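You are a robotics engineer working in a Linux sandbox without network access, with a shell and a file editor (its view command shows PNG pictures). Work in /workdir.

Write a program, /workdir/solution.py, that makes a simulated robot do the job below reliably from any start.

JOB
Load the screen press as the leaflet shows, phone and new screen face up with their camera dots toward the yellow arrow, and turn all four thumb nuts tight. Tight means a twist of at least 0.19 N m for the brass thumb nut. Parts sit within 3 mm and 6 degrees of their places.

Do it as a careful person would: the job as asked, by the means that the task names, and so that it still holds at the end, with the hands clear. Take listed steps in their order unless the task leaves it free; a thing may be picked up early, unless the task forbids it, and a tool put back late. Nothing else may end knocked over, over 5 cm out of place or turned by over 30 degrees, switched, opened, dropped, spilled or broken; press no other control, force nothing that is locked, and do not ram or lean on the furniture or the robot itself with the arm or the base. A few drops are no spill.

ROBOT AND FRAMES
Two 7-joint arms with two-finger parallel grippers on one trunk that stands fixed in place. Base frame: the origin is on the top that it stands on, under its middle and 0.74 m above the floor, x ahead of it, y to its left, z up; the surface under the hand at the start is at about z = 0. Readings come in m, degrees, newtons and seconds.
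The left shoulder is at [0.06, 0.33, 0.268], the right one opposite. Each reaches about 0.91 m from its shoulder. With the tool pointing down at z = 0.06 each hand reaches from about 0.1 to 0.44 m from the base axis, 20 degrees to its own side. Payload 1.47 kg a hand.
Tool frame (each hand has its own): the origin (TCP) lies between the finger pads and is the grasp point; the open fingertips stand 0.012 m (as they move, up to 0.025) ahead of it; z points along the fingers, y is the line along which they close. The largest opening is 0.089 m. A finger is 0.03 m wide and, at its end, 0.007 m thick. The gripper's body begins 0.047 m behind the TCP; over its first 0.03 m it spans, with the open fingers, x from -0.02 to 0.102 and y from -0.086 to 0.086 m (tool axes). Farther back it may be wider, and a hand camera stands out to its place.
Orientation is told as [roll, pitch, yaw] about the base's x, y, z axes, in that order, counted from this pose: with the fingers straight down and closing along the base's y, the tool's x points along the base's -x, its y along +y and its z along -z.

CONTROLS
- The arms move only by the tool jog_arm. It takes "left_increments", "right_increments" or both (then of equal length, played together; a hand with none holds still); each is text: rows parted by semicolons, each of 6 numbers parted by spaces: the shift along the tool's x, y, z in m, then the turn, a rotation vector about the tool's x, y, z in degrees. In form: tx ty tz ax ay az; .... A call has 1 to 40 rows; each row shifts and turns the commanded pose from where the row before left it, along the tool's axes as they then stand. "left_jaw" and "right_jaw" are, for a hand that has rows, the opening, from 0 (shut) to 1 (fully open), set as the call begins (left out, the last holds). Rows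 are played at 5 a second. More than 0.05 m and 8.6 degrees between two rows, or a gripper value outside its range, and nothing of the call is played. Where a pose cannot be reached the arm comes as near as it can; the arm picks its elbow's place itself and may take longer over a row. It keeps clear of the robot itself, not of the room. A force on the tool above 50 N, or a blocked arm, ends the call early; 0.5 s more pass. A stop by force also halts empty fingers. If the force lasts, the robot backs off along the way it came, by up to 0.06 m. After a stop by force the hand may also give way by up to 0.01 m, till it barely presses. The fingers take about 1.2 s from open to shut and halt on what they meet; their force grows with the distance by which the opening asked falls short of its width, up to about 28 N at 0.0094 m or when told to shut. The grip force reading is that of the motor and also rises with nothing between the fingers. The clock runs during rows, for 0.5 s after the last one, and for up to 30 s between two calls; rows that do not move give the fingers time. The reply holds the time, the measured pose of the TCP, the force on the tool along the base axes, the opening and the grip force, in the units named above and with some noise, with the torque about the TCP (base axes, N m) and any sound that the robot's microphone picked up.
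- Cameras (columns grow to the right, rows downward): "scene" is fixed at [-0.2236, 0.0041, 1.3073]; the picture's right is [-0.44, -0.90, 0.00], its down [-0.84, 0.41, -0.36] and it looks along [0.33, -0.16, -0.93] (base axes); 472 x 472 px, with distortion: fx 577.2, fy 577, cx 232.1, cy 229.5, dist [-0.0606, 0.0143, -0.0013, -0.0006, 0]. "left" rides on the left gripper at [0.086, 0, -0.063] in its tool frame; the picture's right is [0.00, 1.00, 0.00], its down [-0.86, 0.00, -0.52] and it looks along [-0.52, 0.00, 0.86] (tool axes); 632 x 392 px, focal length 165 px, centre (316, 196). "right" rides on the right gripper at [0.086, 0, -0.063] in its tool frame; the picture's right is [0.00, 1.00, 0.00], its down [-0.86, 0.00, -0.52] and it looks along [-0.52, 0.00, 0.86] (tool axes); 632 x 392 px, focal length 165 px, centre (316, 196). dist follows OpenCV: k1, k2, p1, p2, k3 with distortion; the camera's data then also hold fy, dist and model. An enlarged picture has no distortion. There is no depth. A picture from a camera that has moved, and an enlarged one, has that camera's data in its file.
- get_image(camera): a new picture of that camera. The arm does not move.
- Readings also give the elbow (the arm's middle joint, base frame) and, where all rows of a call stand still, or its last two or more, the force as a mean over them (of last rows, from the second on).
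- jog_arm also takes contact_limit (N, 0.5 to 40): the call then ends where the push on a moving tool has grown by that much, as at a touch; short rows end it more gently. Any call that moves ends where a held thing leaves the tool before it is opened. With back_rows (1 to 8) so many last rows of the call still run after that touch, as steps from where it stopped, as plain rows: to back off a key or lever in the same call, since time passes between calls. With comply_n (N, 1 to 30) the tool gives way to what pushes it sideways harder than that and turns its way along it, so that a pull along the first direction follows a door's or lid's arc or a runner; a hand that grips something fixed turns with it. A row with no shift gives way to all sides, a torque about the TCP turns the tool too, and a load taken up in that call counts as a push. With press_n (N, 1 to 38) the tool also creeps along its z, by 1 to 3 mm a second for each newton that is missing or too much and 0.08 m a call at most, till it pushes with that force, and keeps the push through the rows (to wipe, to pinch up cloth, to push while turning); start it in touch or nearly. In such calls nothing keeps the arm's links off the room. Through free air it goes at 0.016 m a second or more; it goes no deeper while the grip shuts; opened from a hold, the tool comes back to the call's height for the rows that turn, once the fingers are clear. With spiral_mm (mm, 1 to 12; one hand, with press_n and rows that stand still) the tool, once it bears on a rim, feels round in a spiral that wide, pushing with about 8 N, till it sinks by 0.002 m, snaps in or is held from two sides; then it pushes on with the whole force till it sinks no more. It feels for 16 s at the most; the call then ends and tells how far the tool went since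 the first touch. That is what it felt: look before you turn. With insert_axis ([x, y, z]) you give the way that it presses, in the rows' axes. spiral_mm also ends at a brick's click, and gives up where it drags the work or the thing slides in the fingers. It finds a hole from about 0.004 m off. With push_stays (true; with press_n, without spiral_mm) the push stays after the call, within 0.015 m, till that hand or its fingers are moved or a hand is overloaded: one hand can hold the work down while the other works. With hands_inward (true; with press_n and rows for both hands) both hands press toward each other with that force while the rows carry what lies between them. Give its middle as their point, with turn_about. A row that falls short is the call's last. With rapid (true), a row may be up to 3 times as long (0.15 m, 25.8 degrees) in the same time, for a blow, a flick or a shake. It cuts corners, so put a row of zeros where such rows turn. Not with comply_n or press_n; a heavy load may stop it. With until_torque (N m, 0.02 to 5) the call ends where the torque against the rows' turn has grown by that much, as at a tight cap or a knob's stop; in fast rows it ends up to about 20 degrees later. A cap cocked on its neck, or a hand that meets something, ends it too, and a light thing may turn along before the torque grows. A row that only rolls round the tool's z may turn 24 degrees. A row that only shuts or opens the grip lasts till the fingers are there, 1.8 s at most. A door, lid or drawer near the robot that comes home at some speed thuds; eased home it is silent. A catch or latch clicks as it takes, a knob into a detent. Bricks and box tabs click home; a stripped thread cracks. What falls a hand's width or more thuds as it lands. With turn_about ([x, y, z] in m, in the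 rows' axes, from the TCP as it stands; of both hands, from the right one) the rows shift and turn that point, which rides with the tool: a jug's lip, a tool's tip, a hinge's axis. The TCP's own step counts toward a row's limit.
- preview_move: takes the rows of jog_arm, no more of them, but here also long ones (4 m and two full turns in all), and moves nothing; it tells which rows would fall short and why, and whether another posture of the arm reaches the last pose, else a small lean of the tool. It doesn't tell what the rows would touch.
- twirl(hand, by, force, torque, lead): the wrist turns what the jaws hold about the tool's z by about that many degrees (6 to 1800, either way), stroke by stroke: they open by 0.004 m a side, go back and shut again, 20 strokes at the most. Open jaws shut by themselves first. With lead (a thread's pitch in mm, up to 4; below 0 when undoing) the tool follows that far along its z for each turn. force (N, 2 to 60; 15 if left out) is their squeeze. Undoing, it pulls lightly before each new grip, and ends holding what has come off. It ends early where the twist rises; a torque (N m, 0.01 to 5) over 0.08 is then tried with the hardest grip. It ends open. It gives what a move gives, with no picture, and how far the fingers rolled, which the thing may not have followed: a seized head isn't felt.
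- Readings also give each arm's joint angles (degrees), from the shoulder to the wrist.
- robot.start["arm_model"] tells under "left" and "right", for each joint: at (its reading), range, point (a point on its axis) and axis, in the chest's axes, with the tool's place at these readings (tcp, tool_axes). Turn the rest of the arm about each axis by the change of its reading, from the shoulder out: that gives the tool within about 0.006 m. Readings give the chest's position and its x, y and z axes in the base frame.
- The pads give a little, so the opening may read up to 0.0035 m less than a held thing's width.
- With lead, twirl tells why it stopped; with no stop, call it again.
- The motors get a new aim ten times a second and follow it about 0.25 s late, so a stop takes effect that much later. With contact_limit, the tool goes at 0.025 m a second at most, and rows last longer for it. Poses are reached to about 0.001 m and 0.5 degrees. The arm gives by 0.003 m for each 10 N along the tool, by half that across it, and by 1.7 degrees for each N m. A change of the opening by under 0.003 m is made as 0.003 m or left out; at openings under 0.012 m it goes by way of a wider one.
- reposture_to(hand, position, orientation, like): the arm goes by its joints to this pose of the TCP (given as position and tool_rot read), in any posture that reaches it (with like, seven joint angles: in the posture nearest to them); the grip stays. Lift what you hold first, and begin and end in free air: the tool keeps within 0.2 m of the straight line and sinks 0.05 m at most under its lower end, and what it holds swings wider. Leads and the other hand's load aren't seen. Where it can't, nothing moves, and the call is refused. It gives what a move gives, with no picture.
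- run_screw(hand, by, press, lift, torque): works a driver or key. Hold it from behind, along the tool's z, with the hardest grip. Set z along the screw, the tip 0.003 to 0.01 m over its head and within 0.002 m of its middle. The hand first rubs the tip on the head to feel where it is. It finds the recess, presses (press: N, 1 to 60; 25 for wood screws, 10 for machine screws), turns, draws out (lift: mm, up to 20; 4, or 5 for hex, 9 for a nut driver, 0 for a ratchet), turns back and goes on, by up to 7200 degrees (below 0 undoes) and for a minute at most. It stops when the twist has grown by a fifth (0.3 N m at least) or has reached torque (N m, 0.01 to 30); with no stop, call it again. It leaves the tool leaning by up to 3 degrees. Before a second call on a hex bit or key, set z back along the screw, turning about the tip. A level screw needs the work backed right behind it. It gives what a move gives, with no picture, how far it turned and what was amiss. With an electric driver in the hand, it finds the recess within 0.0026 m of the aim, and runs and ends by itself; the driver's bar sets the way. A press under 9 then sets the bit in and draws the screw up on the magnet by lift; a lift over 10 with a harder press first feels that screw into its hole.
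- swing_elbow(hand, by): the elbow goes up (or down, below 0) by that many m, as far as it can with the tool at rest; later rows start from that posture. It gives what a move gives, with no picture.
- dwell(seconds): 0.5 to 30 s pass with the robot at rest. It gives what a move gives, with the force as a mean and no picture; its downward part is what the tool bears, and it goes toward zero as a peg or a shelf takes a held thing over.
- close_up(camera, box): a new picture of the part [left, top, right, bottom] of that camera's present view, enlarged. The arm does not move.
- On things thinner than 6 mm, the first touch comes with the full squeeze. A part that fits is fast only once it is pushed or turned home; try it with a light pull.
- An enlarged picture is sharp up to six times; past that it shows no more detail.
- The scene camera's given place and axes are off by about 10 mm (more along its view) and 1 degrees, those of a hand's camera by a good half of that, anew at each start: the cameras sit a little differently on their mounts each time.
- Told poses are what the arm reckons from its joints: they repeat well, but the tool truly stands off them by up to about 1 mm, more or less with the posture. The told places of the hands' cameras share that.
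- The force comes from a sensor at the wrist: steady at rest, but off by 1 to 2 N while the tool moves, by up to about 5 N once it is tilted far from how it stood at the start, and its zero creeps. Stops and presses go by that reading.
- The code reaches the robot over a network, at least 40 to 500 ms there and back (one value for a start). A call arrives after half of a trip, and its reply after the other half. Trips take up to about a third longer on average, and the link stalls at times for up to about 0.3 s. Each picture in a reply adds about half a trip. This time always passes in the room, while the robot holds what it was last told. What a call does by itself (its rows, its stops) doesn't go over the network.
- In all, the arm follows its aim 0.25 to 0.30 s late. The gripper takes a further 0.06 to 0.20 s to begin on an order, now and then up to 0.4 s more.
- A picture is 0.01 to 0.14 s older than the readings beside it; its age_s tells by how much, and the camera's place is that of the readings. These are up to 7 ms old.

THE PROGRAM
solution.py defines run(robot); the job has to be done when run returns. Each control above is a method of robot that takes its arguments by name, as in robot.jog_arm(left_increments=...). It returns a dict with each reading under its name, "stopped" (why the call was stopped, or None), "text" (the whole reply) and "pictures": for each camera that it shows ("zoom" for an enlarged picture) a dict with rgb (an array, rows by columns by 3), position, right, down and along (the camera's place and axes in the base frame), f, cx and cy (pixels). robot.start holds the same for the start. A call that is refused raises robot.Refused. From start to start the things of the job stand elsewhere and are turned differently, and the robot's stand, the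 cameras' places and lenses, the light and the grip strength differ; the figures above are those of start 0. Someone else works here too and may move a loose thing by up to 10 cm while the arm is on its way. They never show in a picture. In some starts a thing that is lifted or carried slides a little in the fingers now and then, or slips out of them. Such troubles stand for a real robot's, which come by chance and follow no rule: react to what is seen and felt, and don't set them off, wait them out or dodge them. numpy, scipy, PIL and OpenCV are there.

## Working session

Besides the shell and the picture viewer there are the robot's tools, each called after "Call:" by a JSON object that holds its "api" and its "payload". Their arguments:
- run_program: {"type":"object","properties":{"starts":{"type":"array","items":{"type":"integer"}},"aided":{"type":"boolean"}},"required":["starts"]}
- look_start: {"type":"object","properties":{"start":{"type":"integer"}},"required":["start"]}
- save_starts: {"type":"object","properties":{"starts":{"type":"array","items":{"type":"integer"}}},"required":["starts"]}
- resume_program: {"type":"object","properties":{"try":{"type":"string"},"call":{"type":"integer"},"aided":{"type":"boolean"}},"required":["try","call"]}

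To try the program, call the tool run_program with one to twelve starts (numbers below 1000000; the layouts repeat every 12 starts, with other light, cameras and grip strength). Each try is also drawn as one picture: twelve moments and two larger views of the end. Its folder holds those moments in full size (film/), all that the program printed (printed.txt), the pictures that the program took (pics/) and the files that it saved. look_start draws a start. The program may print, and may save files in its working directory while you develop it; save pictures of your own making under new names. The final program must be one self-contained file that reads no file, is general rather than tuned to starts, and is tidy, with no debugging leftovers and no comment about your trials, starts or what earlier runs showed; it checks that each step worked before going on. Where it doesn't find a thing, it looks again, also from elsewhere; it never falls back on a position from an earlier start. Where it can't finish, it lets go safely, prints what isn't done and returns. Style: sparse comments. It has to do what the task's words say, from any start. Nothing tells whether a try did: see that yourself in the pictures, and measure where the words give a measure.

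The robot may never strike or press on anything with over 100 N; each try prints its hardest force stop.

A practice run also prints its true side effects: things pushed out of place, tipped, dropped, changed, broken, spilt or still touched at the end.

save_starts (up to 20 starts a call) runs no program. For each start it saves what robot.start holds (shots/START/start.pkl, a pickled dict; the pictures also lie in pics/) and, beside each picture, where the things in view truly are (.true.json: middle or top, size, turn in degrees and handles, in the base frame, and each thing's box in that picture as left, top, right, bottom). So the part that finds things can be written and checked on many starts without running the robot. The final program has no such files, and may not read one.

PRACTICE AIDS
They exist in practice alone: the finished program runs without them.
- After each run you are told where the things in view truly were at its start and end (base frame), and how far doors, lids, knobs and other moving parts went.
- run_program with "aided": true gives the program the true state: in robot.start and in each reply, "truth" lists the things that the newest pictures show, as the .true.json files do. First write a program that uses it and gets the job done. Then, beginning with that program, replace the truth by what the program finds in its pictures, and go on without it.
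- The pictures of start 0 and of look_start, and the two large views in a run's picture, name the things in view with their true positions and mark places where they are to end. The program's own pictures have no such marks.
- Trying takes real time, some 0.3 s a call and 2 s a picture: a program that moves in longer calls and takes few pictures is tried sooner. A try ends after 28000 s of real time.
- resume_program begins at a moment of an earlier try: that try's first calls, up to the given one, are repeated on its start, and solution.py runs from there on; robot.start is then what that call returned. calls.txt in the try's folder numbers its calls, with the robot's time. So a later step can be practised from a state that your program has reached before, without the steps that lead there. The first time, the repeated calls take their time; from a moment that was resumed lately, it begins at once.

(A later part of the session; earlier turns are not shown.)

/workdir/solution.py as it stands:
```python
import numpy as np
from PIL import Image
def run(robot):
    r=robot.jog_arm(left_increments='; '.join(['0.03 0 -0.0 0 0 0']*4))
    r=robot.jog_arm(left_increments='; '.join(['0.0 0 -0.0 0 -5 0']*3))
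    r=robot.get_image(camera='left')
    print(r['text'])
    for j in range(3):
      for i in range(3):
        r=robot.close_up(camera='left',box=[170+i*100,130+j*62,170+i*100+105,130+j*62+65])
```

View /workdir/v/leaf.png

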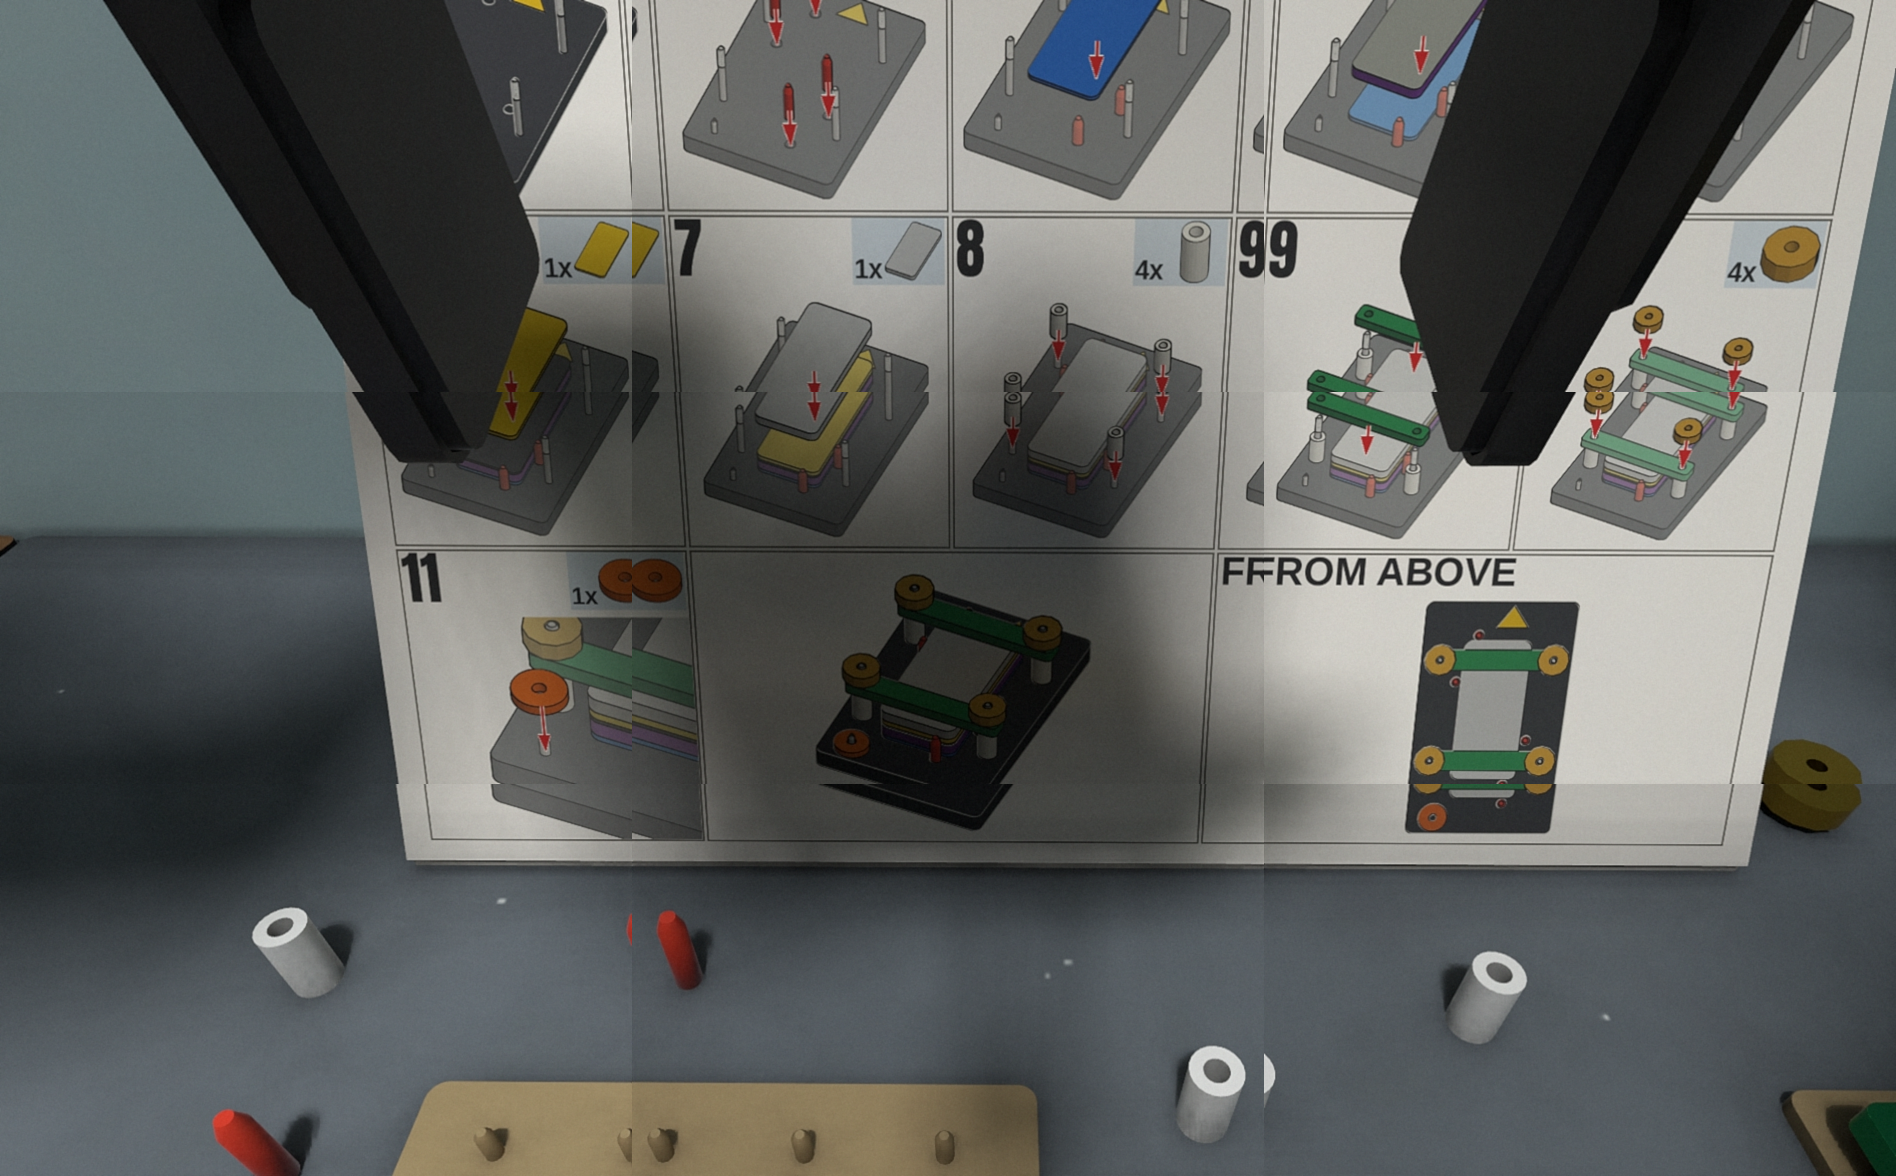

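View /workdir/runs/004_start0/pics/003_left.png

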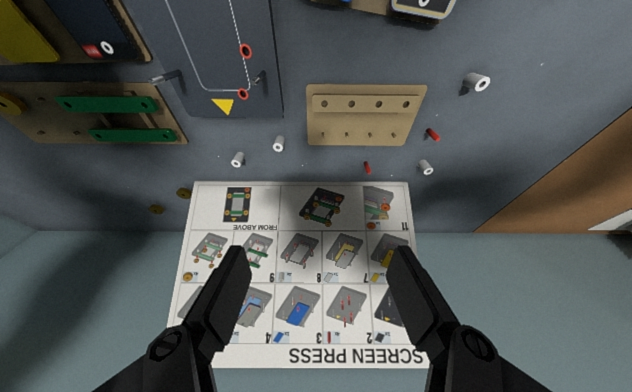

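```bash
cd /workdir; mkdir -p dev; cat > dev/ex_lib.py <<'E'
import math, pickle
import numpy as np
from scipy.spatial.transform import Rotation as Rot
R0=np.diag([-1.,1,-1])
BASE={'left':np.array([.06,.33]),'right':np.array([.06,-.33])}
def rot(yaw,pitch=0,roll=0): return Rot.from_euler('xyz',[roll,pitch,yaw],degrees=True).as_matrix()@R0
def wrap(a): return (a+180)%360-180
class Arm:
    def __init__(s,robot,name):
        s.robot=robot; s.n=name; s.take(robot.start); s.cp=s.p.copy(); s.cR=s.R.copy()
    def take(s,r):
        if s.n+'_position' in r:
            s.r=r; s.p=np.array(r[s.n+'_position']); a=r[s.n+'_tool_rot']; s.R=rot(a[2],a[1],a[0]); s.yaw=a[2]; s.q=r[s.n+'_joint angles']
        return r
    def rows(s,poses):
        p,R=s.cp,s.cR; out=[]
        for q,Q in poses:
            out.append(' '.join('%.6f'%v for v in np.r_[R.T@(q-p),Rot.from_matrix(R.T@Q).as_rotvec(degrees=True)])); p,R=q,Q
        return '; '.join(out)
    def play(s,poses,jaw=None,**k):
        for i in range(0,len(poses),40):
            a={s.n+'_increments':s.rows(poses[i:i+40])}
            if jaw is not None: a[s.n+'_jaw']=jaw
            r=s.take(s.robot.jog_arm(**a,**k)); s.cp,s.cR=poses[i:i+40][-1]
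            err=np.linalg.norm(s.p-s.cp)
            if r['stopped'] or err>.004:
                print('STOP',r['stopped'],err, r['text'].split('chest axes')[-1][60:]); s.cp,s.cR=s.p.copy(),s.R.copy(); break
        return r
    def path(s,p,yaw,pitch=0):
        b=BASE[s.n]; p=np.array(p,float)
        def pol(p,yaw):
            d=p[:2]-b; a=math.degrees(math.atan2(d[1],d[0])); return np.array([np.hypot(*d),a,p[2],wrap(yaw+180-a)])
        e=Rot.from_matrix(s.cR@R0).as_euler('xyz',degrees=True)
        A,B=pol(s.cp,e[2]),pol(p,yaw)
        L=abs(B[0]-A[0])+abs(B[2]-A[2])+max(A[0],B[0])*abs(math.radians(B[1]-A[1]))
        n=int(max(L/.045,(abs(B[3]+B[1]-A[3]-A[1])+abs(pitch-e[1]))/8))+1
        out=[]
        for i in range(1,n+1):
            t=i/n; c=A+(B-A)*t; a=math.radians(c[1])
            out.append((np.array([b[0]+c[0]*math.cos(a),b[1]+c[0]*math.sin(a),c[2]]),rot(c[3]+c[1]-180,e[1]+(pitch-e[1])*t)))
        return out
    def go(s,p,yaw,pitch=0,**k):
        o=s.path(p,yaw,pitch); r=s.play(o+o[-1:],**k)
        print(s.n,'go',p,yaw,'->',s.p,s.r[s.n+'_tool_rot'],s.q,s.r[s.n+'_elbow']); return r
    def prev(s,p,yaw):
        return s.robot.preview_move(**{s.n+'_increments':s.rows(s.path(p,yaw)[:40])})
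    def pic(s): return s.robot.get_image(camera=s.n)['pictures'][s.n]
    def zoom(s,P,z=6,pic=None):
        c=s.p+s.R@[.086,0,-.063]; M=s.R@np.array([[0,1,0],[-.8555,0,-.5179],[-.5179,0,.8555]]).T
        d=M.T@(np.array(P)-c); u=316+165.3*d[0]/d[2]; v=196+165.3*d[1]/d[2]
        w,h=632/z,392/z; l=min(max(u-w/2,0),632-w); t=min(max(v-h/2,0),392-h)
        return s.robot.close_up(camera=s.n,box=[l,t,l+w,t+h])['pictures']['zoom']
E
cat dev/ex_lib.py > solution.py; cat >> solution.py <<'E'
def run(robot):
    L,R=Arm(robot,'left'),Arm(robot,'right')
    C=np.array([.23,-.175,.012])
    L.go([.3,.3,.25],0)
    for yaw in (0,-90,-180,-270):
        R.go([C[0],C[1],.14],yaw)
        R.pic(); R.zoom(C,2)
    R.go([C[0],C[1],.09],-180)
    R.pic()
    for d in ([.042,.05],[.042,-.05],[-.042,.05],[-.042,-.05]): R.zoom(C+np.r_[d,.02],4)
    for p,y in (([.204,-.288,.06],-180),([.207,-.378,.06],-180),([.209,-.468,.06],-180),([.33,-.33,.06],-90)):
        R.go([p[0],p[1],.1],y); R.go(p,y); R.pic()
    R.go([.3,-.5,.25],-180)
    L.go([.25,0,.2],0); L.pic(); L.go([.2,0,.2],180); L.pic();  L.zoom([.03,0,.05],3)
    L.go([.2,.1,.1],180); L.pic(); L.zoom([.187,.144,.016],6)
    L.go([.2,.2,.1],240); L.pic(); L.zoom([.03,0,.05],3)
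E
```

```text
(no output)
```

Call:
{"api": "run_program", "payload": {"starts": [0]}}

```text
start 0: the program ran to its end; ended at 61 s after 44 calls; force stops 0; side effects: pressed on chest with the arm or base; picture: runs/005_start0/film.png
truly, at the start (base frame, m): blue bed mat middle [0.158, -0.048, 0.015], turned -97.0 degrees; purple phone body middle [0.169, 0.041, 0.017], turned -97.0 degrees; new glass screen middle [0.204, -0.288, 0.014], turned -88.0 degrees; yellow cushion pad middle [0.207, -0.378, 0.015], turned -88.0 degrees; silver pressure plate middle [0.209, -0.468, 0.017], turned -88.0 degrees; red stop peg middle [0.144, 0.192, 0.016], turned 143.0 degrees; white spacer sleeve middle [0.41, 0.131, 0.012], turned -44.0 degrees; red stop peg middle [0.35, 0.111, 0.016], turned 143.0 degrees; white spacer sleeve middle [0.367, -0.12, 0.012], turned -63.0 degrees; red stop peg middle [0.41, 0.028, 0.016], turned -141.0 degrees; white spacer sleeve middle [0.397, -0.194, 0.012], turned 171.0 degrees; white spacer sleeve middle [0.284, 0.131, 0.012], turned 174.0 degrees; green cross bar middle [0.311, -0.332, 0.017], turned -90.0 degrees; green cross bar middle [0.353, -0.332, 0.017], turned -90.0 degrees; orange job token middle [0.187, 0.144, 0.016], turned -82.0 degrees; brass thumb nut middle [0.484, -0.336, 0.007], turned 79.0 degrees
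truly, at the end (base frame, m): blue bed mat middle [0.158, -0.048, 0.015], turned -97.0 degrees; purple phone body middle [0.169, 0.041, 0.017], turned -97.0 degrees; new glass screen middle [0.204, -0.288, 0.014], turned -88.0 degrees; yellow cushion pad middle [0.207, -0.378, 0.015], turned -88.0 degrees; silver pressure plate middle [0.209, -0.468, 0.017], turned -88.0 degrees; red stop peg middle [0.144, 0.192, 0.016], turned 143.0 degrees; white spacer sleeve middle [0.41, 0.131, 0.012], turned -44.0 degrees; red stop peg middle [0.35, 0.111, 0.016], turned 143.0 degrees; white spacer sleeve middle [0.367, -0.12, 0.012], turned -63.0 degrees; red stop peg middle [0.41, 0.028, 0.016], turned -141.0 degrees; white spacer sleeve middle [0.397, -0.194, 0.012], turned 171.0 degrees; red stop peg middle [0.068, -0.218, 0.016], turned -106.0 degrees; white spacer sleeve middle [0.284, 0.131, 0.012], turned 174.0 degrees; green cross bar middle [0.311, -0.332, 0.017], turned -90.0 degrees; green cross bar middle [0.353, -0.332, 0.017], turned -90.0 degrees; orange job token middle [0.187, 0.144, 0.016], turned -82.0 degrees
cked (upper arm on something outside); the commanded pose is now the measured one 0.03875938596004843 
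hardest press of base, trunk or arm so far: 210 N
stops so far: 2
stopped in row 2 (right hand): the arm was blocked (upper arm on something outside); the commanded pose is now the measured one
right go [0.207, -0.378, 0.06] -180 -> [ 0.2118 -0.3642  0.0959] [0.2, -0.3, -176.3] [39.9, -112.7, -63.3, 178.9, -63.7, 113.6, 35.1] [-0.125, -0.5451, 0.177]
STOP stopped in row 2 (right hand): the arm was blocked (upper arm on something outside); the commanded pose is now the measured one 0.10244481441244353 
hardest press of base, trunk or arm so far: 210 N
stops so far: 3
stopped in row 2 (right hand): the arm was blocked (upper arm on something outside); the commanded pose is now the measured one
right go [0.209, -0.468, 0.1] -180 -> [ 0.2129 -0.3657  0.0962] [0.2, -0.1, -175.7] [39.5, -112.6, -63.3, 178.7, -63.9, 113.4, 33.9] [-0.126, -0.544, 0.1769]
STOP stopped in row 2 (right hand): the arm was blocked (upper arm on something outside); the commanded pose is now the measured one 0.10826790844936465 
hardest press of base, trunk or arm so far: 210 N
stops so far: 4
stopped in row 2 (right hand): the arm was blocked (upper arm on something outside); the commanded pose is now the measured one
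right go [0.209, -0.468, 0.06] -180 -> [ 0.2138 -0.3659  0.0957] [0.2, 0.0, -175.4] [39.3, -112.3, -63.6, 178.7, -64.2, 113.0, 33.4] [-0.127, -0.5441, 0.1782]
right go [0.33, -0.33, 0.1] -90 -> [ 0.3304 -0.3303  0.1002] [-0.1, -0.2, -90.2] [77.0, -95.1, -71.4, 158.6, -74.4, 101.7, -33.5] [0.043, -0.6271, 0.259]
right go [0.33, -0.33, 0.06] -90 -> [ 0.3304 -0.33    0.0607] [0.0, -0.2, -89.8] [74.6, -96.0, -80.5, 160.7, -83.1, 98.9, -34.8] [0.0321, -0.626, 0.246]
right go [0.3, -0.5, 0.25] -180 -> [ 0.3003 -0.4995  0.2503] [-0.2, -0.1, -179.9] [53.8, -83.2, -49.1, 138.8, -52.8, 109.8, 21.8] [-0.077, -0.5851, 0.3372]
left go [0.25, 0, 0.2] 0 -> [ 0.2492 -0.0006  0.2008] [0.0, 0.0, -0.1] [39.8, -16.2, 19.3, 137.4, 6.2, 58.1, -124.9] [0.023, 0.338, 0.5632]
left go [0.2, 0, 0.2] 180 -> [0.1998 0.0008 0.2007] [0.0, -0.1, -179.9] [12.0, -31.6, 49.6, 140.3, 26.3, 64.0, 44.9] [-0.0699, 0.317, 0.5361]
left go [0.2, 0.1, 0.1] 180 -> [0.1996 0.1003 0.1007] [0.0, -0.1, -180.0] [19.0, -37.1, 44.7, 164.7, 34.2, 49.0, 33.2] [-0.0909, 0.343, 0.5241]
left go [0.2, 0.2, 0.1] 240 -> [0.1995 0.1999 0.1006] [0.2, -0.1, -120.0] [21.8, -59.9, 29.5, 178.8, 29.4, 60.8, 82.4] [-0.164, 0.392, 0.454]
```

```bash
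cd /workdir; head -c 3500 runs/005_start0/printed.txt; ls runs/005_start0/pics | grep png | tr '\n' ' '
```

```text
left go [0.3, 0.3, 0.25] 0 -> [0.2997 0.3001 0.2503] [-0.1, -0.1, 0.0] [20.4, -49.6, -10.1, 152.0, -7.8, 77.2, -164.5] [-0.115, 0.4047, 0.4973]
right go [np.float64(0.23), np.float64(-0.175), 0.14] 0 -> [ 0.2293 -0.1752  0.1386] [0.0, 0.0, 0.2] [38.1, -46.4, 4.7, 169.5, 4.1, 56.8, -141.1] [-0.081, -0.435, 0.5078]
right go [np.float64(0.23), np.float64(-0.175), 0.14] -90 -> [ 0.2296 -0.175   0.139 ] [0.1, -0.2, -90.0] [19.3, -49.7, 25.2, 168.6, 21.8, 60.2, -65.0] [-0.1289, -0.3731, 0.4939]
right go [np.float64(0.23), np.float64(-0.175), 0.14] -180 -> [ 0.2295 -0.1753  0.1387] [0.3, 0.1, -179.9] [1.5, -58.7, 42.5, 166.9, 38.0, 68.7, 10.9] [-0.1709, -0.2999, 0.4528]
right go [np.float64(0.23), np.float64(-0.175), 0.14] -270 -> [ 0.2298 -0.1748  0.1389] [-0.1, 0.0, 90.1] [-14.0, -73.5, 54.0, 164.8, 51.4, 82.7, 88.2] [-0.1942, -0.223, 0.3809]
right go [np.float64(0.23), np.float64(-0.175), 0.09] -180 -> [ 0.2298 -0.1751  0.0886] [-0.1, -0.1, -180.0] [3.9, -48.8, 47.8, 171.7, 43.3, 54.7, 11.4] [-0.1389, -0.305, 0.4879]
right go [0.204, -0.288, 0.1] -180 -> [ 0.2041 -0.2879  0.0982] [-0.3, 0.0, 179.9] [58.9, -104.6, -57.6, 181.2, -57.2, 103.7, 60.1] [-0.0518, -0.6019, 0.2211]
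STOP None 0.025625378045991826 
right go [0.204, -0.288, 0.06] -180 -> [ 0.2051 -0.2877  0.0856] [-0.1, -0.2, 179.8] [64.0, -115.6, -67.7, 181.1, -67.0, 115.2, 65.3] [-0.0161, -0.5961, 0.159]
STOP stopped in row 4 (right hand): the arm was blocked (upper arm on something outside); the commanded pose is now the measured one 0.014618139416492102 , 1.0]]
hardest press of base, trunk or arm so far: 210 N
stops so far: 1
stopped in row 4 (right hand): the arm was blocked (upper arm on something outside); the commanded pose is now the measured one
right go [0.207, -0.378, 0.1] -180 -> [ 0.2104 -0.3638  0.0993] [0.0, -0.1, -177.2] [39.8, -113.3, -61.9, 178.8, -62.3, 113.9, 35.9] [-0.1251, -0.544, 0.1749]
STOP stopped in row 2 (right hand): the arm was blocked (upper arm on something outside); the commanded pose is now the measured one 0.03875938596004843 
hardest press of base, trunk or arm so far: 210 N
stops so far: 2
stopped in row 2 (right hand): the arm was blocked (upper arm on something outside); the commanded pose is now the measured one
right go [0.207, -0.378, 0.06] -180 -> [ 0.2118 -0.3642  0.0959] [0.2, -0.3, -176.3] [39.9, -112.7, -63.3, 178.9, -63.7, 113.6, 35.1] [-0.125, -0.5451, 0.177]
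STOP stopped in row 2 (right hand): the arm was blocked (upper arm on something outside); the commanded pose is now the measured one 0.10244481441244353 
hardest press of base, trunk or arm so far: 210 N
stops so far: 3
stopped in row 2 (right hand): the arm was blocked (upper arm on something outside); the commanded pose is now the measured one
right go [0.209, -0.468, 0.1] -180 -> [ 0.2129 -0.3657  0.0962] [0.2, -0.1, -175.7] [39.5, -112.6, -63.3, 178.7, -63.9, 113.4, 33.9] [-0.126, -0.544, 0.1769]
STOP stopped in row 2 (right hand): the arm was blocked (upper arm on something outside); the commanded pose is now the measured one 0.10826790844936465 
hardest press of base, trunk or arm so far: 210 N
stops so far: 4
stopped in row 2 (right hand): the arm was blocked (upper arm on something outside); the commanded pose is now the measured one
right go [0.209, -0.468, 0.06] -180 -> [ 0.2138 -0.3659  0.0957] [0.2, 0.0, -175.4] [39.3, -112.3, -63.6, 178.7, -64.2, 113.0, 33.4] [-0.127, -0.5441, 0.1782]
right go [0.33, -0.33, 0.1] -90 -> [ 0.3304 -0.3303  0.1002] [-0.1, -0.2, -90.2] [77.000_left.png 000_right.png 000_scene.png 005_right.png 006_zoom.png 009_right.png 010_zoom.png 012_right.png 013_zoom.png 016_right.png 017_zoom.png 019_right.png 020_zoom.png 021_zoom.png 022_zoom.png 023_zoom.png 027_right.png 030_right.png 034_right.png 037_right.png 041_left.png 044_left.png 045_zoom.png 047_left.png 048_zoom.png 051_left.png 052_zoom.png 
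```

View /workdir/runs/005_start0/film.png

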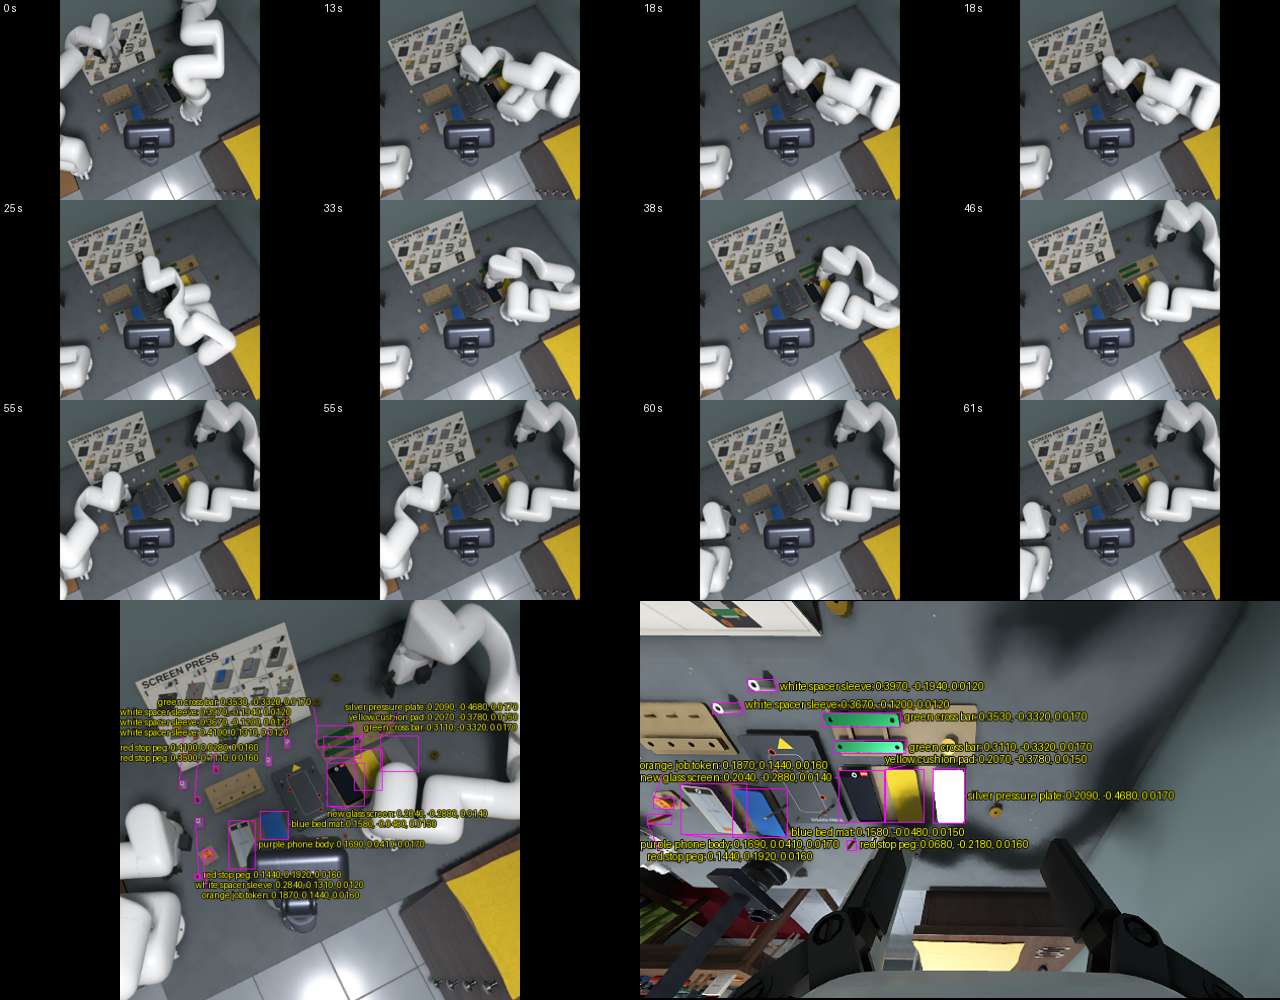

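```bash
cd /workdir; cat > dev/mont.py <<'E'
import sys
from PIL import Image, ImageDraw
def mont(fs,out,cols=2,scale=1):
    ims=[Image.open(f).convert('RGB') for f in fs]
    w=int(max(i.width for i in ims)*scale); h=int(max(i.height for i in ims)*scale)
    W=Image.new('RGB',(w*cols,h*((len(ims)+cols-1)//cols)))
    for k,(i,f) in enumerate(zip(ims,fs)):
        if scale!=1: i=i.resize((int(i.width*scale),int(i.height*scale)),Image.LANCZOS)
        ImageDraw.Draw(i).text((3,3),f.split('/')[-1],fill=(255,255,0))
        W.paste(i,(w*(k%cols),h*(k//cols)))
    W.save(out)
if __name__=='__main__':
    import glob
    run,out,cols,scale=sys.argv[1:5]
    fs=[]
    for n in sys.argv[5:]: fs+=sorted(glob.glob(f'runs/{run}*/pics/{int(n):03d}_*.png'))
    mont(fs,'v/'+out+'.png',int(cols),float(scale))
E
python3 dev/mont.py 005 a 2 1 6 10 13 17 19 20 21 22; python3 dev/mont.py 005 b 2 1 27 37 44 45 47 48 51 52
```

```text
(no output)
```

View /workdir/v/a.png

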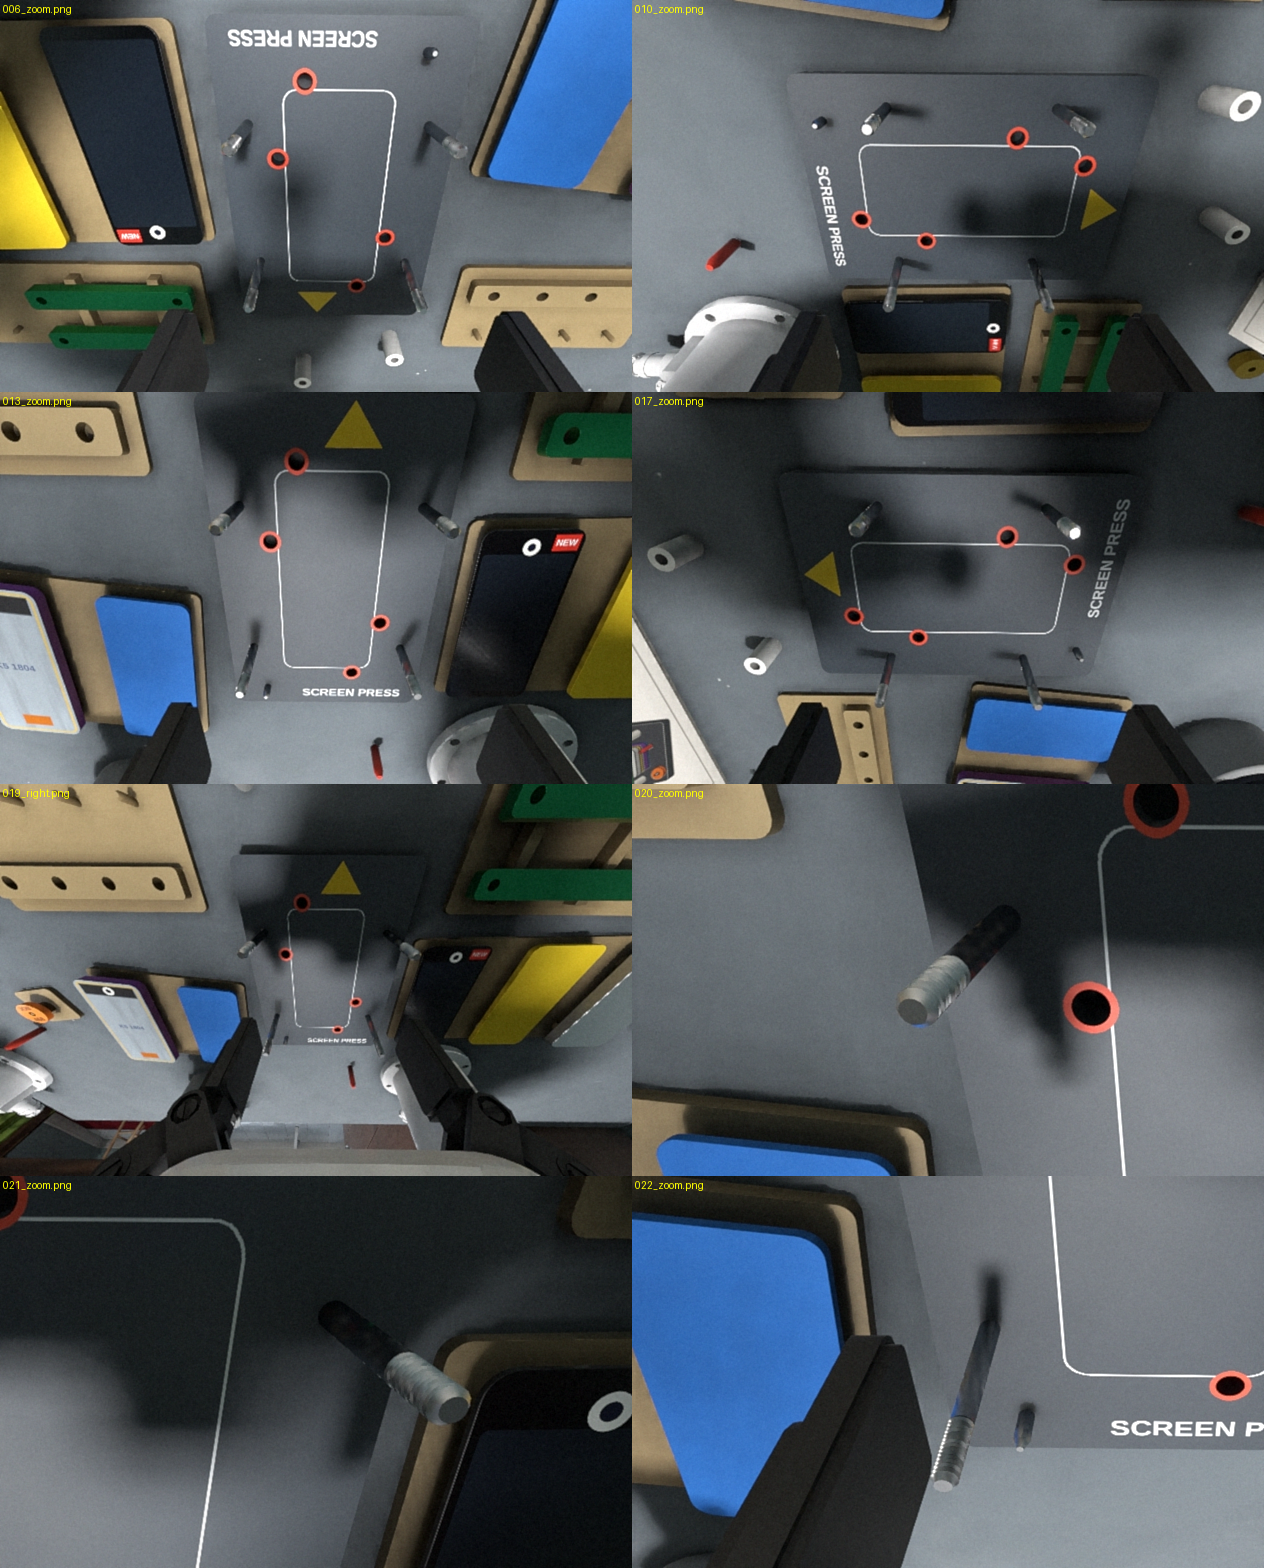

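View /workdir/v/b.png

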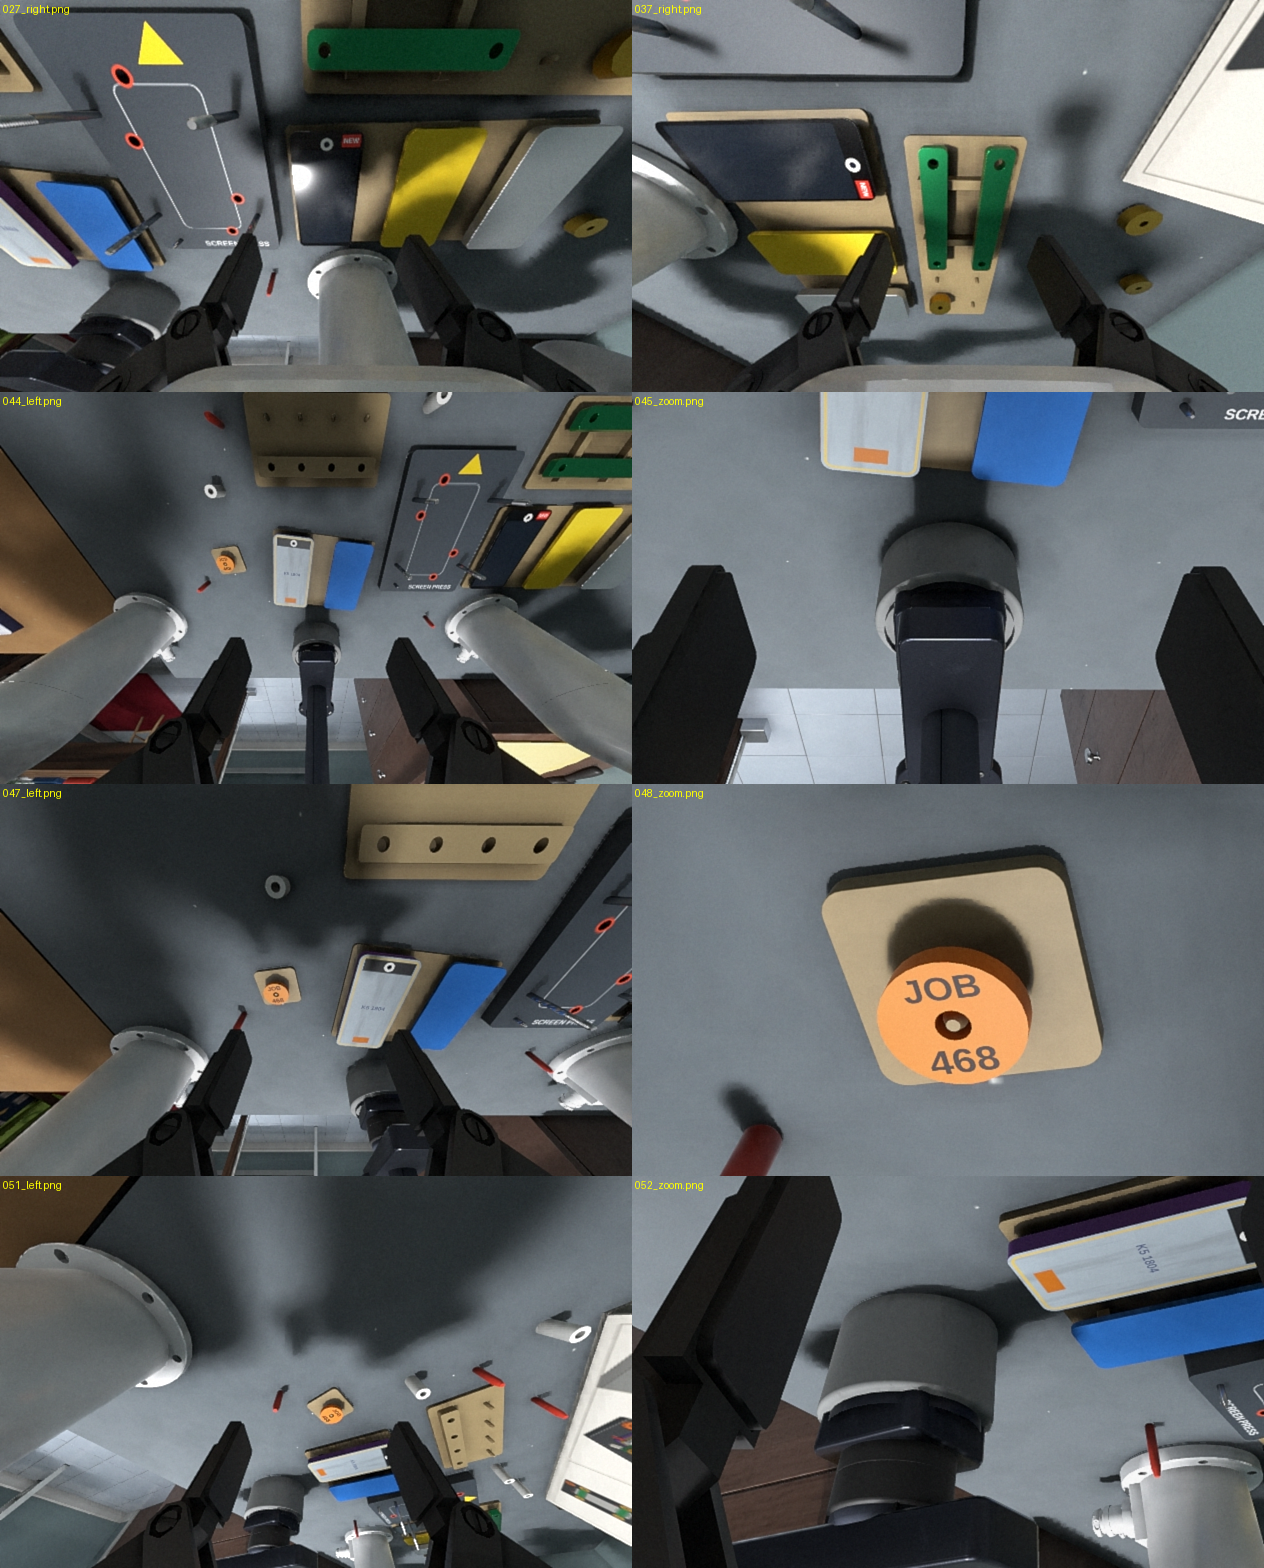

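```bash
cd /workdir; cat > dev/ex_cam.py <<'E'
import json, glob, numpy as np, cv2
from PIL import Image
from scipy.spatial.transform import Rotation as Rot
class Cam:
    def __init__(s,d,off=None):
        s.d=d; s.rgb=d['rgb']; s.c0=np.array(d['position'],float); M=np.array([d['right'],d['down'],d['along']],float).T
        u,_,vt=np.linalg.svd(M); s.M0=u@vt; s.f,s.cx,s.cy=d['f'],d['cx'],d['cy']; s.set(off)
    def set(s,off):
        off=np.zeros(6) if off is None else off
        s.c=s.c0+s.M0@off[:3]; s.M=s.M0@Rot.from_rotvec(off[3:6]).as_matrix(); return s
    def px(s,P):
        d=(np.asarray(P,float)-s.c)@s.M
        return np.stack([s.cx+s.f*d[...,0]/d[...,2],s.cy+s.f*d[...,1]/d[...,2]],-1)
    def ray(s,uv):
        uv=np.asarray(uv,float); return np.stack([(uv[...,0]-s.cx)/s.f,(uv[...,1]-s.cy)/s.f,np.ones(uv.shape[:-1])],-1)@s.M.T
    def at(s,uv,z):
        r=s.ray(uv); return s.c+r*((z-s.c[2])/r[...,2])[...,None]
def load(run,n,off=None):
    f=glob.glob(f'/workdir/runs/{run}*/pics/{n:03d}_*.png')[0]
    d=json.load(open(f[:-4]+'.json')); d['rgb']=np.array(Image.open(f).convert('RGB')); return Cam(d,off)
E
cat > dev/t1.py <<'E'
import sys; sys.path.insert(0,'dev')
from ex_cam import *
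from scipy.optimize import least_squares
np.set_printoptions(precision=5,suppress=True,linewidth=150)
cams=[load('005',n) for n in (6,10,13,17,19,27)]
obs=[]
for c in cams:
    print(c.f,c.cx,c.cy)
    a=c.rgb.astype(float); red=(a[...,0]-np.maximum(a[...,1],a[...,2]))/(a.sum(-1)+30)
    m=((red>.12)&(a[...,1]<.62*a[...,0])).astype(np.uint8)
    cs,h=cv2.findContours(m,cv2.RETR_CCOMP,cv2.CHAIN_APPROX_NONE)
    o=[]
    for k,q in enumerate(cs):
        if h[0][k][3]<0 and h[0][k][2]>=0 and len(q)>15:
            P=c.at(q[:,0].astype(float),.012)[:,:2]
            A=np.c_[2*P,np.ones(len(P))]; s=np.linalg.lstsq(A,(P**2).sum(1),rcond=None)[0]; r=np.sqrt(s[2]+s[0]**2+s[1]**2)
            if .004<r<.008 and abs(s[1]+.18)<.07: o.append((s[0],s[1],r))
    o=np.array(sorted(o)); print(o); obs.append(c.px(np.c_[o[:,:2],np.full(len(o),.012)]))
def res(x):
    P=np.c_[x[7:15].reshape(4,2),np.full(4,x[6])]
    return np.concatenate([(c.set(x[:6]).px(P)-o).ravel() for c,o in zip(cams,obs) if len(o)==4]+[x[:3]/.005*.3])
x0=np.r_[np.zeros(6),.012,cams[0].at(obs[0],.012)[:,:2].ravel()]
s=least_squares(res,x0); print(s.x, s.fun.round(2)); np.save('dev/off0r.npy',s.x[:6])
P=s.x[7:].reshape(4,2); C=P.mean(0); print(C,P-C)
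E
python3 dev/t1.py
```

```text
330.6 315.6 234.4
[[ 0.16424 -0.18218  0.00563]
 [ 0.20588 -0.19859  0.0062 ]
 [ 0.25984 -0.12963  0.00633]
 [ 0.30146 -0.14612  0.00613]]
330.6 315.8 236.2
[[ 0.17358 -0.19135  0.00594]
 [ 0.21505 -0.20787  0.00613]
 [ 0.26895 -0.13932  0.00626]
 [ 0.31087 -0.15576  0.00641]]
330.6 317.6 235.8
[[ 0.20587 -0.21794  0.0053 ]
 [ 0.26009 -0.14902  0.00547]
 [ 0.30144 -0.16552  0.00619]]
330.6 316.0 235.8
[[ 0.15469 -0.19236  0.00615]
 [ 0.19643 -0.20877  0.00595]
 [ 0.25048 -0.1402   0.00628]
 [ 0.29201 -0.15676  0.00635]]
165.3 316.0 196.0
[[ 0.25967 -0.14775  0.00562]
 [ 0.30137 -0.16485  0.00638]]
165.3 316.0 196.0
[[ 0.26121 -0.14287  0.00626]
 [ 0.30334 -0.15931  0.00632]]
[ 0.00463  0.00123  0.00235  0.00368 -0.08418  0.13078  0.01398  0.16399 -0.1814   0.20179 -0.20361  0.26435 -0.14524  0.30225 -0.16749] [-0.28 -0.53 -0.24 -0.56 -0.47 -0.3  -0.4  -0.03  0.4   0.1   0.46  0.11  0.39 -0.1   0.18  0.03 -0.3   0.41 -0.16  0.31  0.26  0.34  0.2   0.37
  0.28  0.07  0.14]
[ 0.23309 -0.17444] [[-0.06911 -0.00697]
 [-0.0313  -0.02917]
 [ 0.03126  0.0292 ]
 [ 0.06915  0.00694]]
```

```bash
cd /workdir; cat > dev/ex_kin.py <<'E'
import numpy as np, pickle, math
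from scipy.spatial.transform import Rotation as Rot
R0=np.diag([-1.,1,-1])
def rot(yaw,pitch=0,roll=0): return Rot.from_euler('xyz',[roll,pitch,yaw],degrees=True).as_matrix()@R0
def rodr(a,t):
    K=np.array([[0,-a[2],a[1]],[a[2],0,-a[0]],[-a[1],a[0],0]]); return np.eye(3)+math.sin(t)*K+(1-math.cos(t))*K@K
class Kin:
    def __init__(s,start,name):
        m=start['arm_model'][name]; c=np.array(start['chest position'])
        s.at=np.array(m['at']); s.lim=np.array(m['range']); s.pt=np.array(m['point'])+c; s.ax=np.array(m['axis']); s.ax/=np.linalg.norm(s.ax,axis=1)[:,None]
        s.tcp=np.array(m['tcp'])+c; s.R=np.array(m['tool_axes']).T
    def fk(s,q):
        R=np.eye(3); t=np.zeros(3); P=[];A=[]
        for i in range(7):
            P.append(R@s.pt[i]+t); A.append(R@s.ax[i])
            Q=rodr(s.ax[i],math.radians(q[i]-s.at[i])); t=t+R@(s.pt[i]-Q@s.pt[i]); R=R@Q
        return R@s.tcp+t,R@s.R,np.array(P),np.array(A)
E
cat > dev/t2.py <<'E'
import sys; sys.path.insert(0,'dev')
from ex_kin import *
from scipy.optimize import least_squares
np.set_printoptions(precision=4,suppress=True,linewidth=150)
st=pickle.load(open('shots/0/start.pkl','rb'))
for n in ('left','right'):
    K=Kin(st,n); p,R,P,A=K.fk([0,0,0,0,0,0,0]); print(n,p,R,P,A,sep='\n')
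K=Kin(st,'right')
print(K.fk([64.0, -115.6, -67.7, 181.1, -67.0, 115.2, 65.3])[0])
for r in (.11,.135,.2,.3):
  q=np.array([0,0,0,150,150,-20,150.]); print('r',r)
  for al in (170,150,130,110,90,70):
    T=np.array([.06+r,-.33,.02]); W=T+[-.076*math.cos(math.radians(al)),.076*math.sin(math.radians(al)),.247]
    def f(q):
        p,R,P,A=K.fk(q); return np.r_[p-T,.2*Rot.from_matrix(R@rot(180).T).as_rotvec(),(P[5]-W)[:2]]
    s=least_squares(f,q); q=s.x; p,R,P,A=K.fk(q); print(al,q.round(0),P[3],np.linalg.norm(s.fun).round(4))
E
python3 dev/t2.py
```

```text
left
[-0.0407  0.3301  1.1503]
[[-1.     -0.0001  0.0002]
 [ 0.0001 -1.      0.0001]
 [ 0.0002  0.0001  1.    ]]
[[ 0.06    0.33    0.2679]
 [ 0.06    0.33    0.2679]
 [ 0.06    0.3299  0.5609]
 [ 0.1125  0.33    0.5609]
 [ 0.0351  0.33    0.9034]
 [ 0.0351  0.33    0.9034]
 [-0.0408  0.33    1.0005]]
[[ 0.      0.     -1.    ]
 [ 0.0001  1.      0.    ]
 [-0.     -0.     -1.    ]
 [ 0.      1.     -0.    ]
 [-0.0001 -0.     -1.    ]
 [ 0.0001  1.     -0.0001]
 [-0.0002 -0.0001 -1.    ]]
right
[-0.0409 -0.3301  1.1502]
[[-1.     -0.      0.0001]
 [ 0.     -1.     -0.    ]
 [ 0.0001 -0.      1.    ]]
[[ 0.06   -0.33    0.2679]
 [ 0.06   -0.33    0.2679]
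 [ 0.06   -0.33    0.5609]
 [ 0.1125 -0.33    0.561 ]
 [ 0.0351 -0.33    0.9034]
 [ 0.0351 -0.33    0.9034]
 [-0.0409 -0.33    1.0004]]
[[ 0.      0.      1.    ]
 [ 0.      1.      0.    ]
 [-0.      0.      1.    ]
 [ 0.      1.      0.    ]
 [ 0.     -0.0001  1.    ]
 [ 0.0001  1.      0.0001]
 [ 0.0001 -0.      1.    ]]
[ 0.2049 -0.2877  0.0853]
r 0.11
170 [-164.   10.  168.  171.  174.  -19.  190.] [ 0.0618 -0.3405  0.5654] 0.0
150 [-138.   13.  150.  172.  161.  -20.  210.] [ 0.0626 -0.3631  0.5638] 0.0
130 [-120.   17.  138.  174.  148.  -22.  230.] [ 0.0655 -0.391   0.5593] 0.0
110 [-105.   25.  130.  177.  134.  -27.  250.] [ 0.0745 -0.4304  0.5478] 0.0
90 [-91.  39. 119. 181. 118. -39. 270.] [ 0.1017 -0.4969  0.5109] 0.0
70 [-79.  87.  91. 185.  90. -87. 286.] [ 0.1668 -0.6075  0.2828] 0.0027
r 0.135
170 [-154.    6.  157.  166.  173.  -19.  190.] [ 0.0851 -0.3401  0.5644] 0.0
150 [-122.   10.  133.  167.  159.  -20.  210.] [ 0.0855 -0.362   0.5628] 0.0
130 [-107.   15.  123.  170.  145.  -23.  230.] [ 0.0876 -0.3896  0.5583] 0.0
110 [-96.  24. 118. 173. 130. -28. 250.] [ 0.0955 -0.4308  0.5458] 0.0
90 [-86.  42. 109. 177. 112. -43. 270.] [ 0.1233 -0.5089  0.4973] 0.0
70 [-79.  86.  91. 181.  90. -86. 282.] [ 0.1672 -0.6067  0.2916] 0.0057
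r 0.2
170 [-210.   -5.  213.  154.  172.  -22.  190.] [ 0.1365 -0.3411  0.5554] 0.0
150 [-240.  -10.  248.  155.  156.  -23.  210.] [ 0.1368 -0.3654  0.5534] 0.0
130 [-251.  -17.  264.  157.  140.  -26.  230.] [ 0.1387 -0.3973  0.5471] 0.0
110 [-255.  -28.  272.  161.  122.  -34.  250.] [ 0.1468 -0.4497  0.5263] 0.0
90 [-255.  -69.  272.  166.   97.  -70.  270.] [ 0.1832 -0.5792  0.3744] 0.0
70 [-256.  -82.  271.  169.   90.  -82.  273.] [ 0.1803 -0.5989  0.3109] 0.0119
r 0.3
170 [-11.  19.  14. 133. 171. -29. 190.] [ 0.2028 -0.3453  0.5287] 0.0
150 [-32.  22.  40. 134. 152. -31. 210.] [ 0.2034 -0.379   0.5241] 0.0
130 [-48.  30.  61. 137. 133. -37. 230.] [ 0.2063 -0.4252  0.5091] 0.0
110 [-61.  51.  79. 142. 110. -54. 250.] [ 0.2176 -0.5091  0.446 ] 0.0
90 [-66.  86.  89. 146.  90. -86. 260.] [ 0.2262 -0.5763  0.2868] 0.0073
70 [-68.  80.  88. 150.  90. -79. 262.] [ 0.2155 -0.5786  0.3196] 0.0198
```

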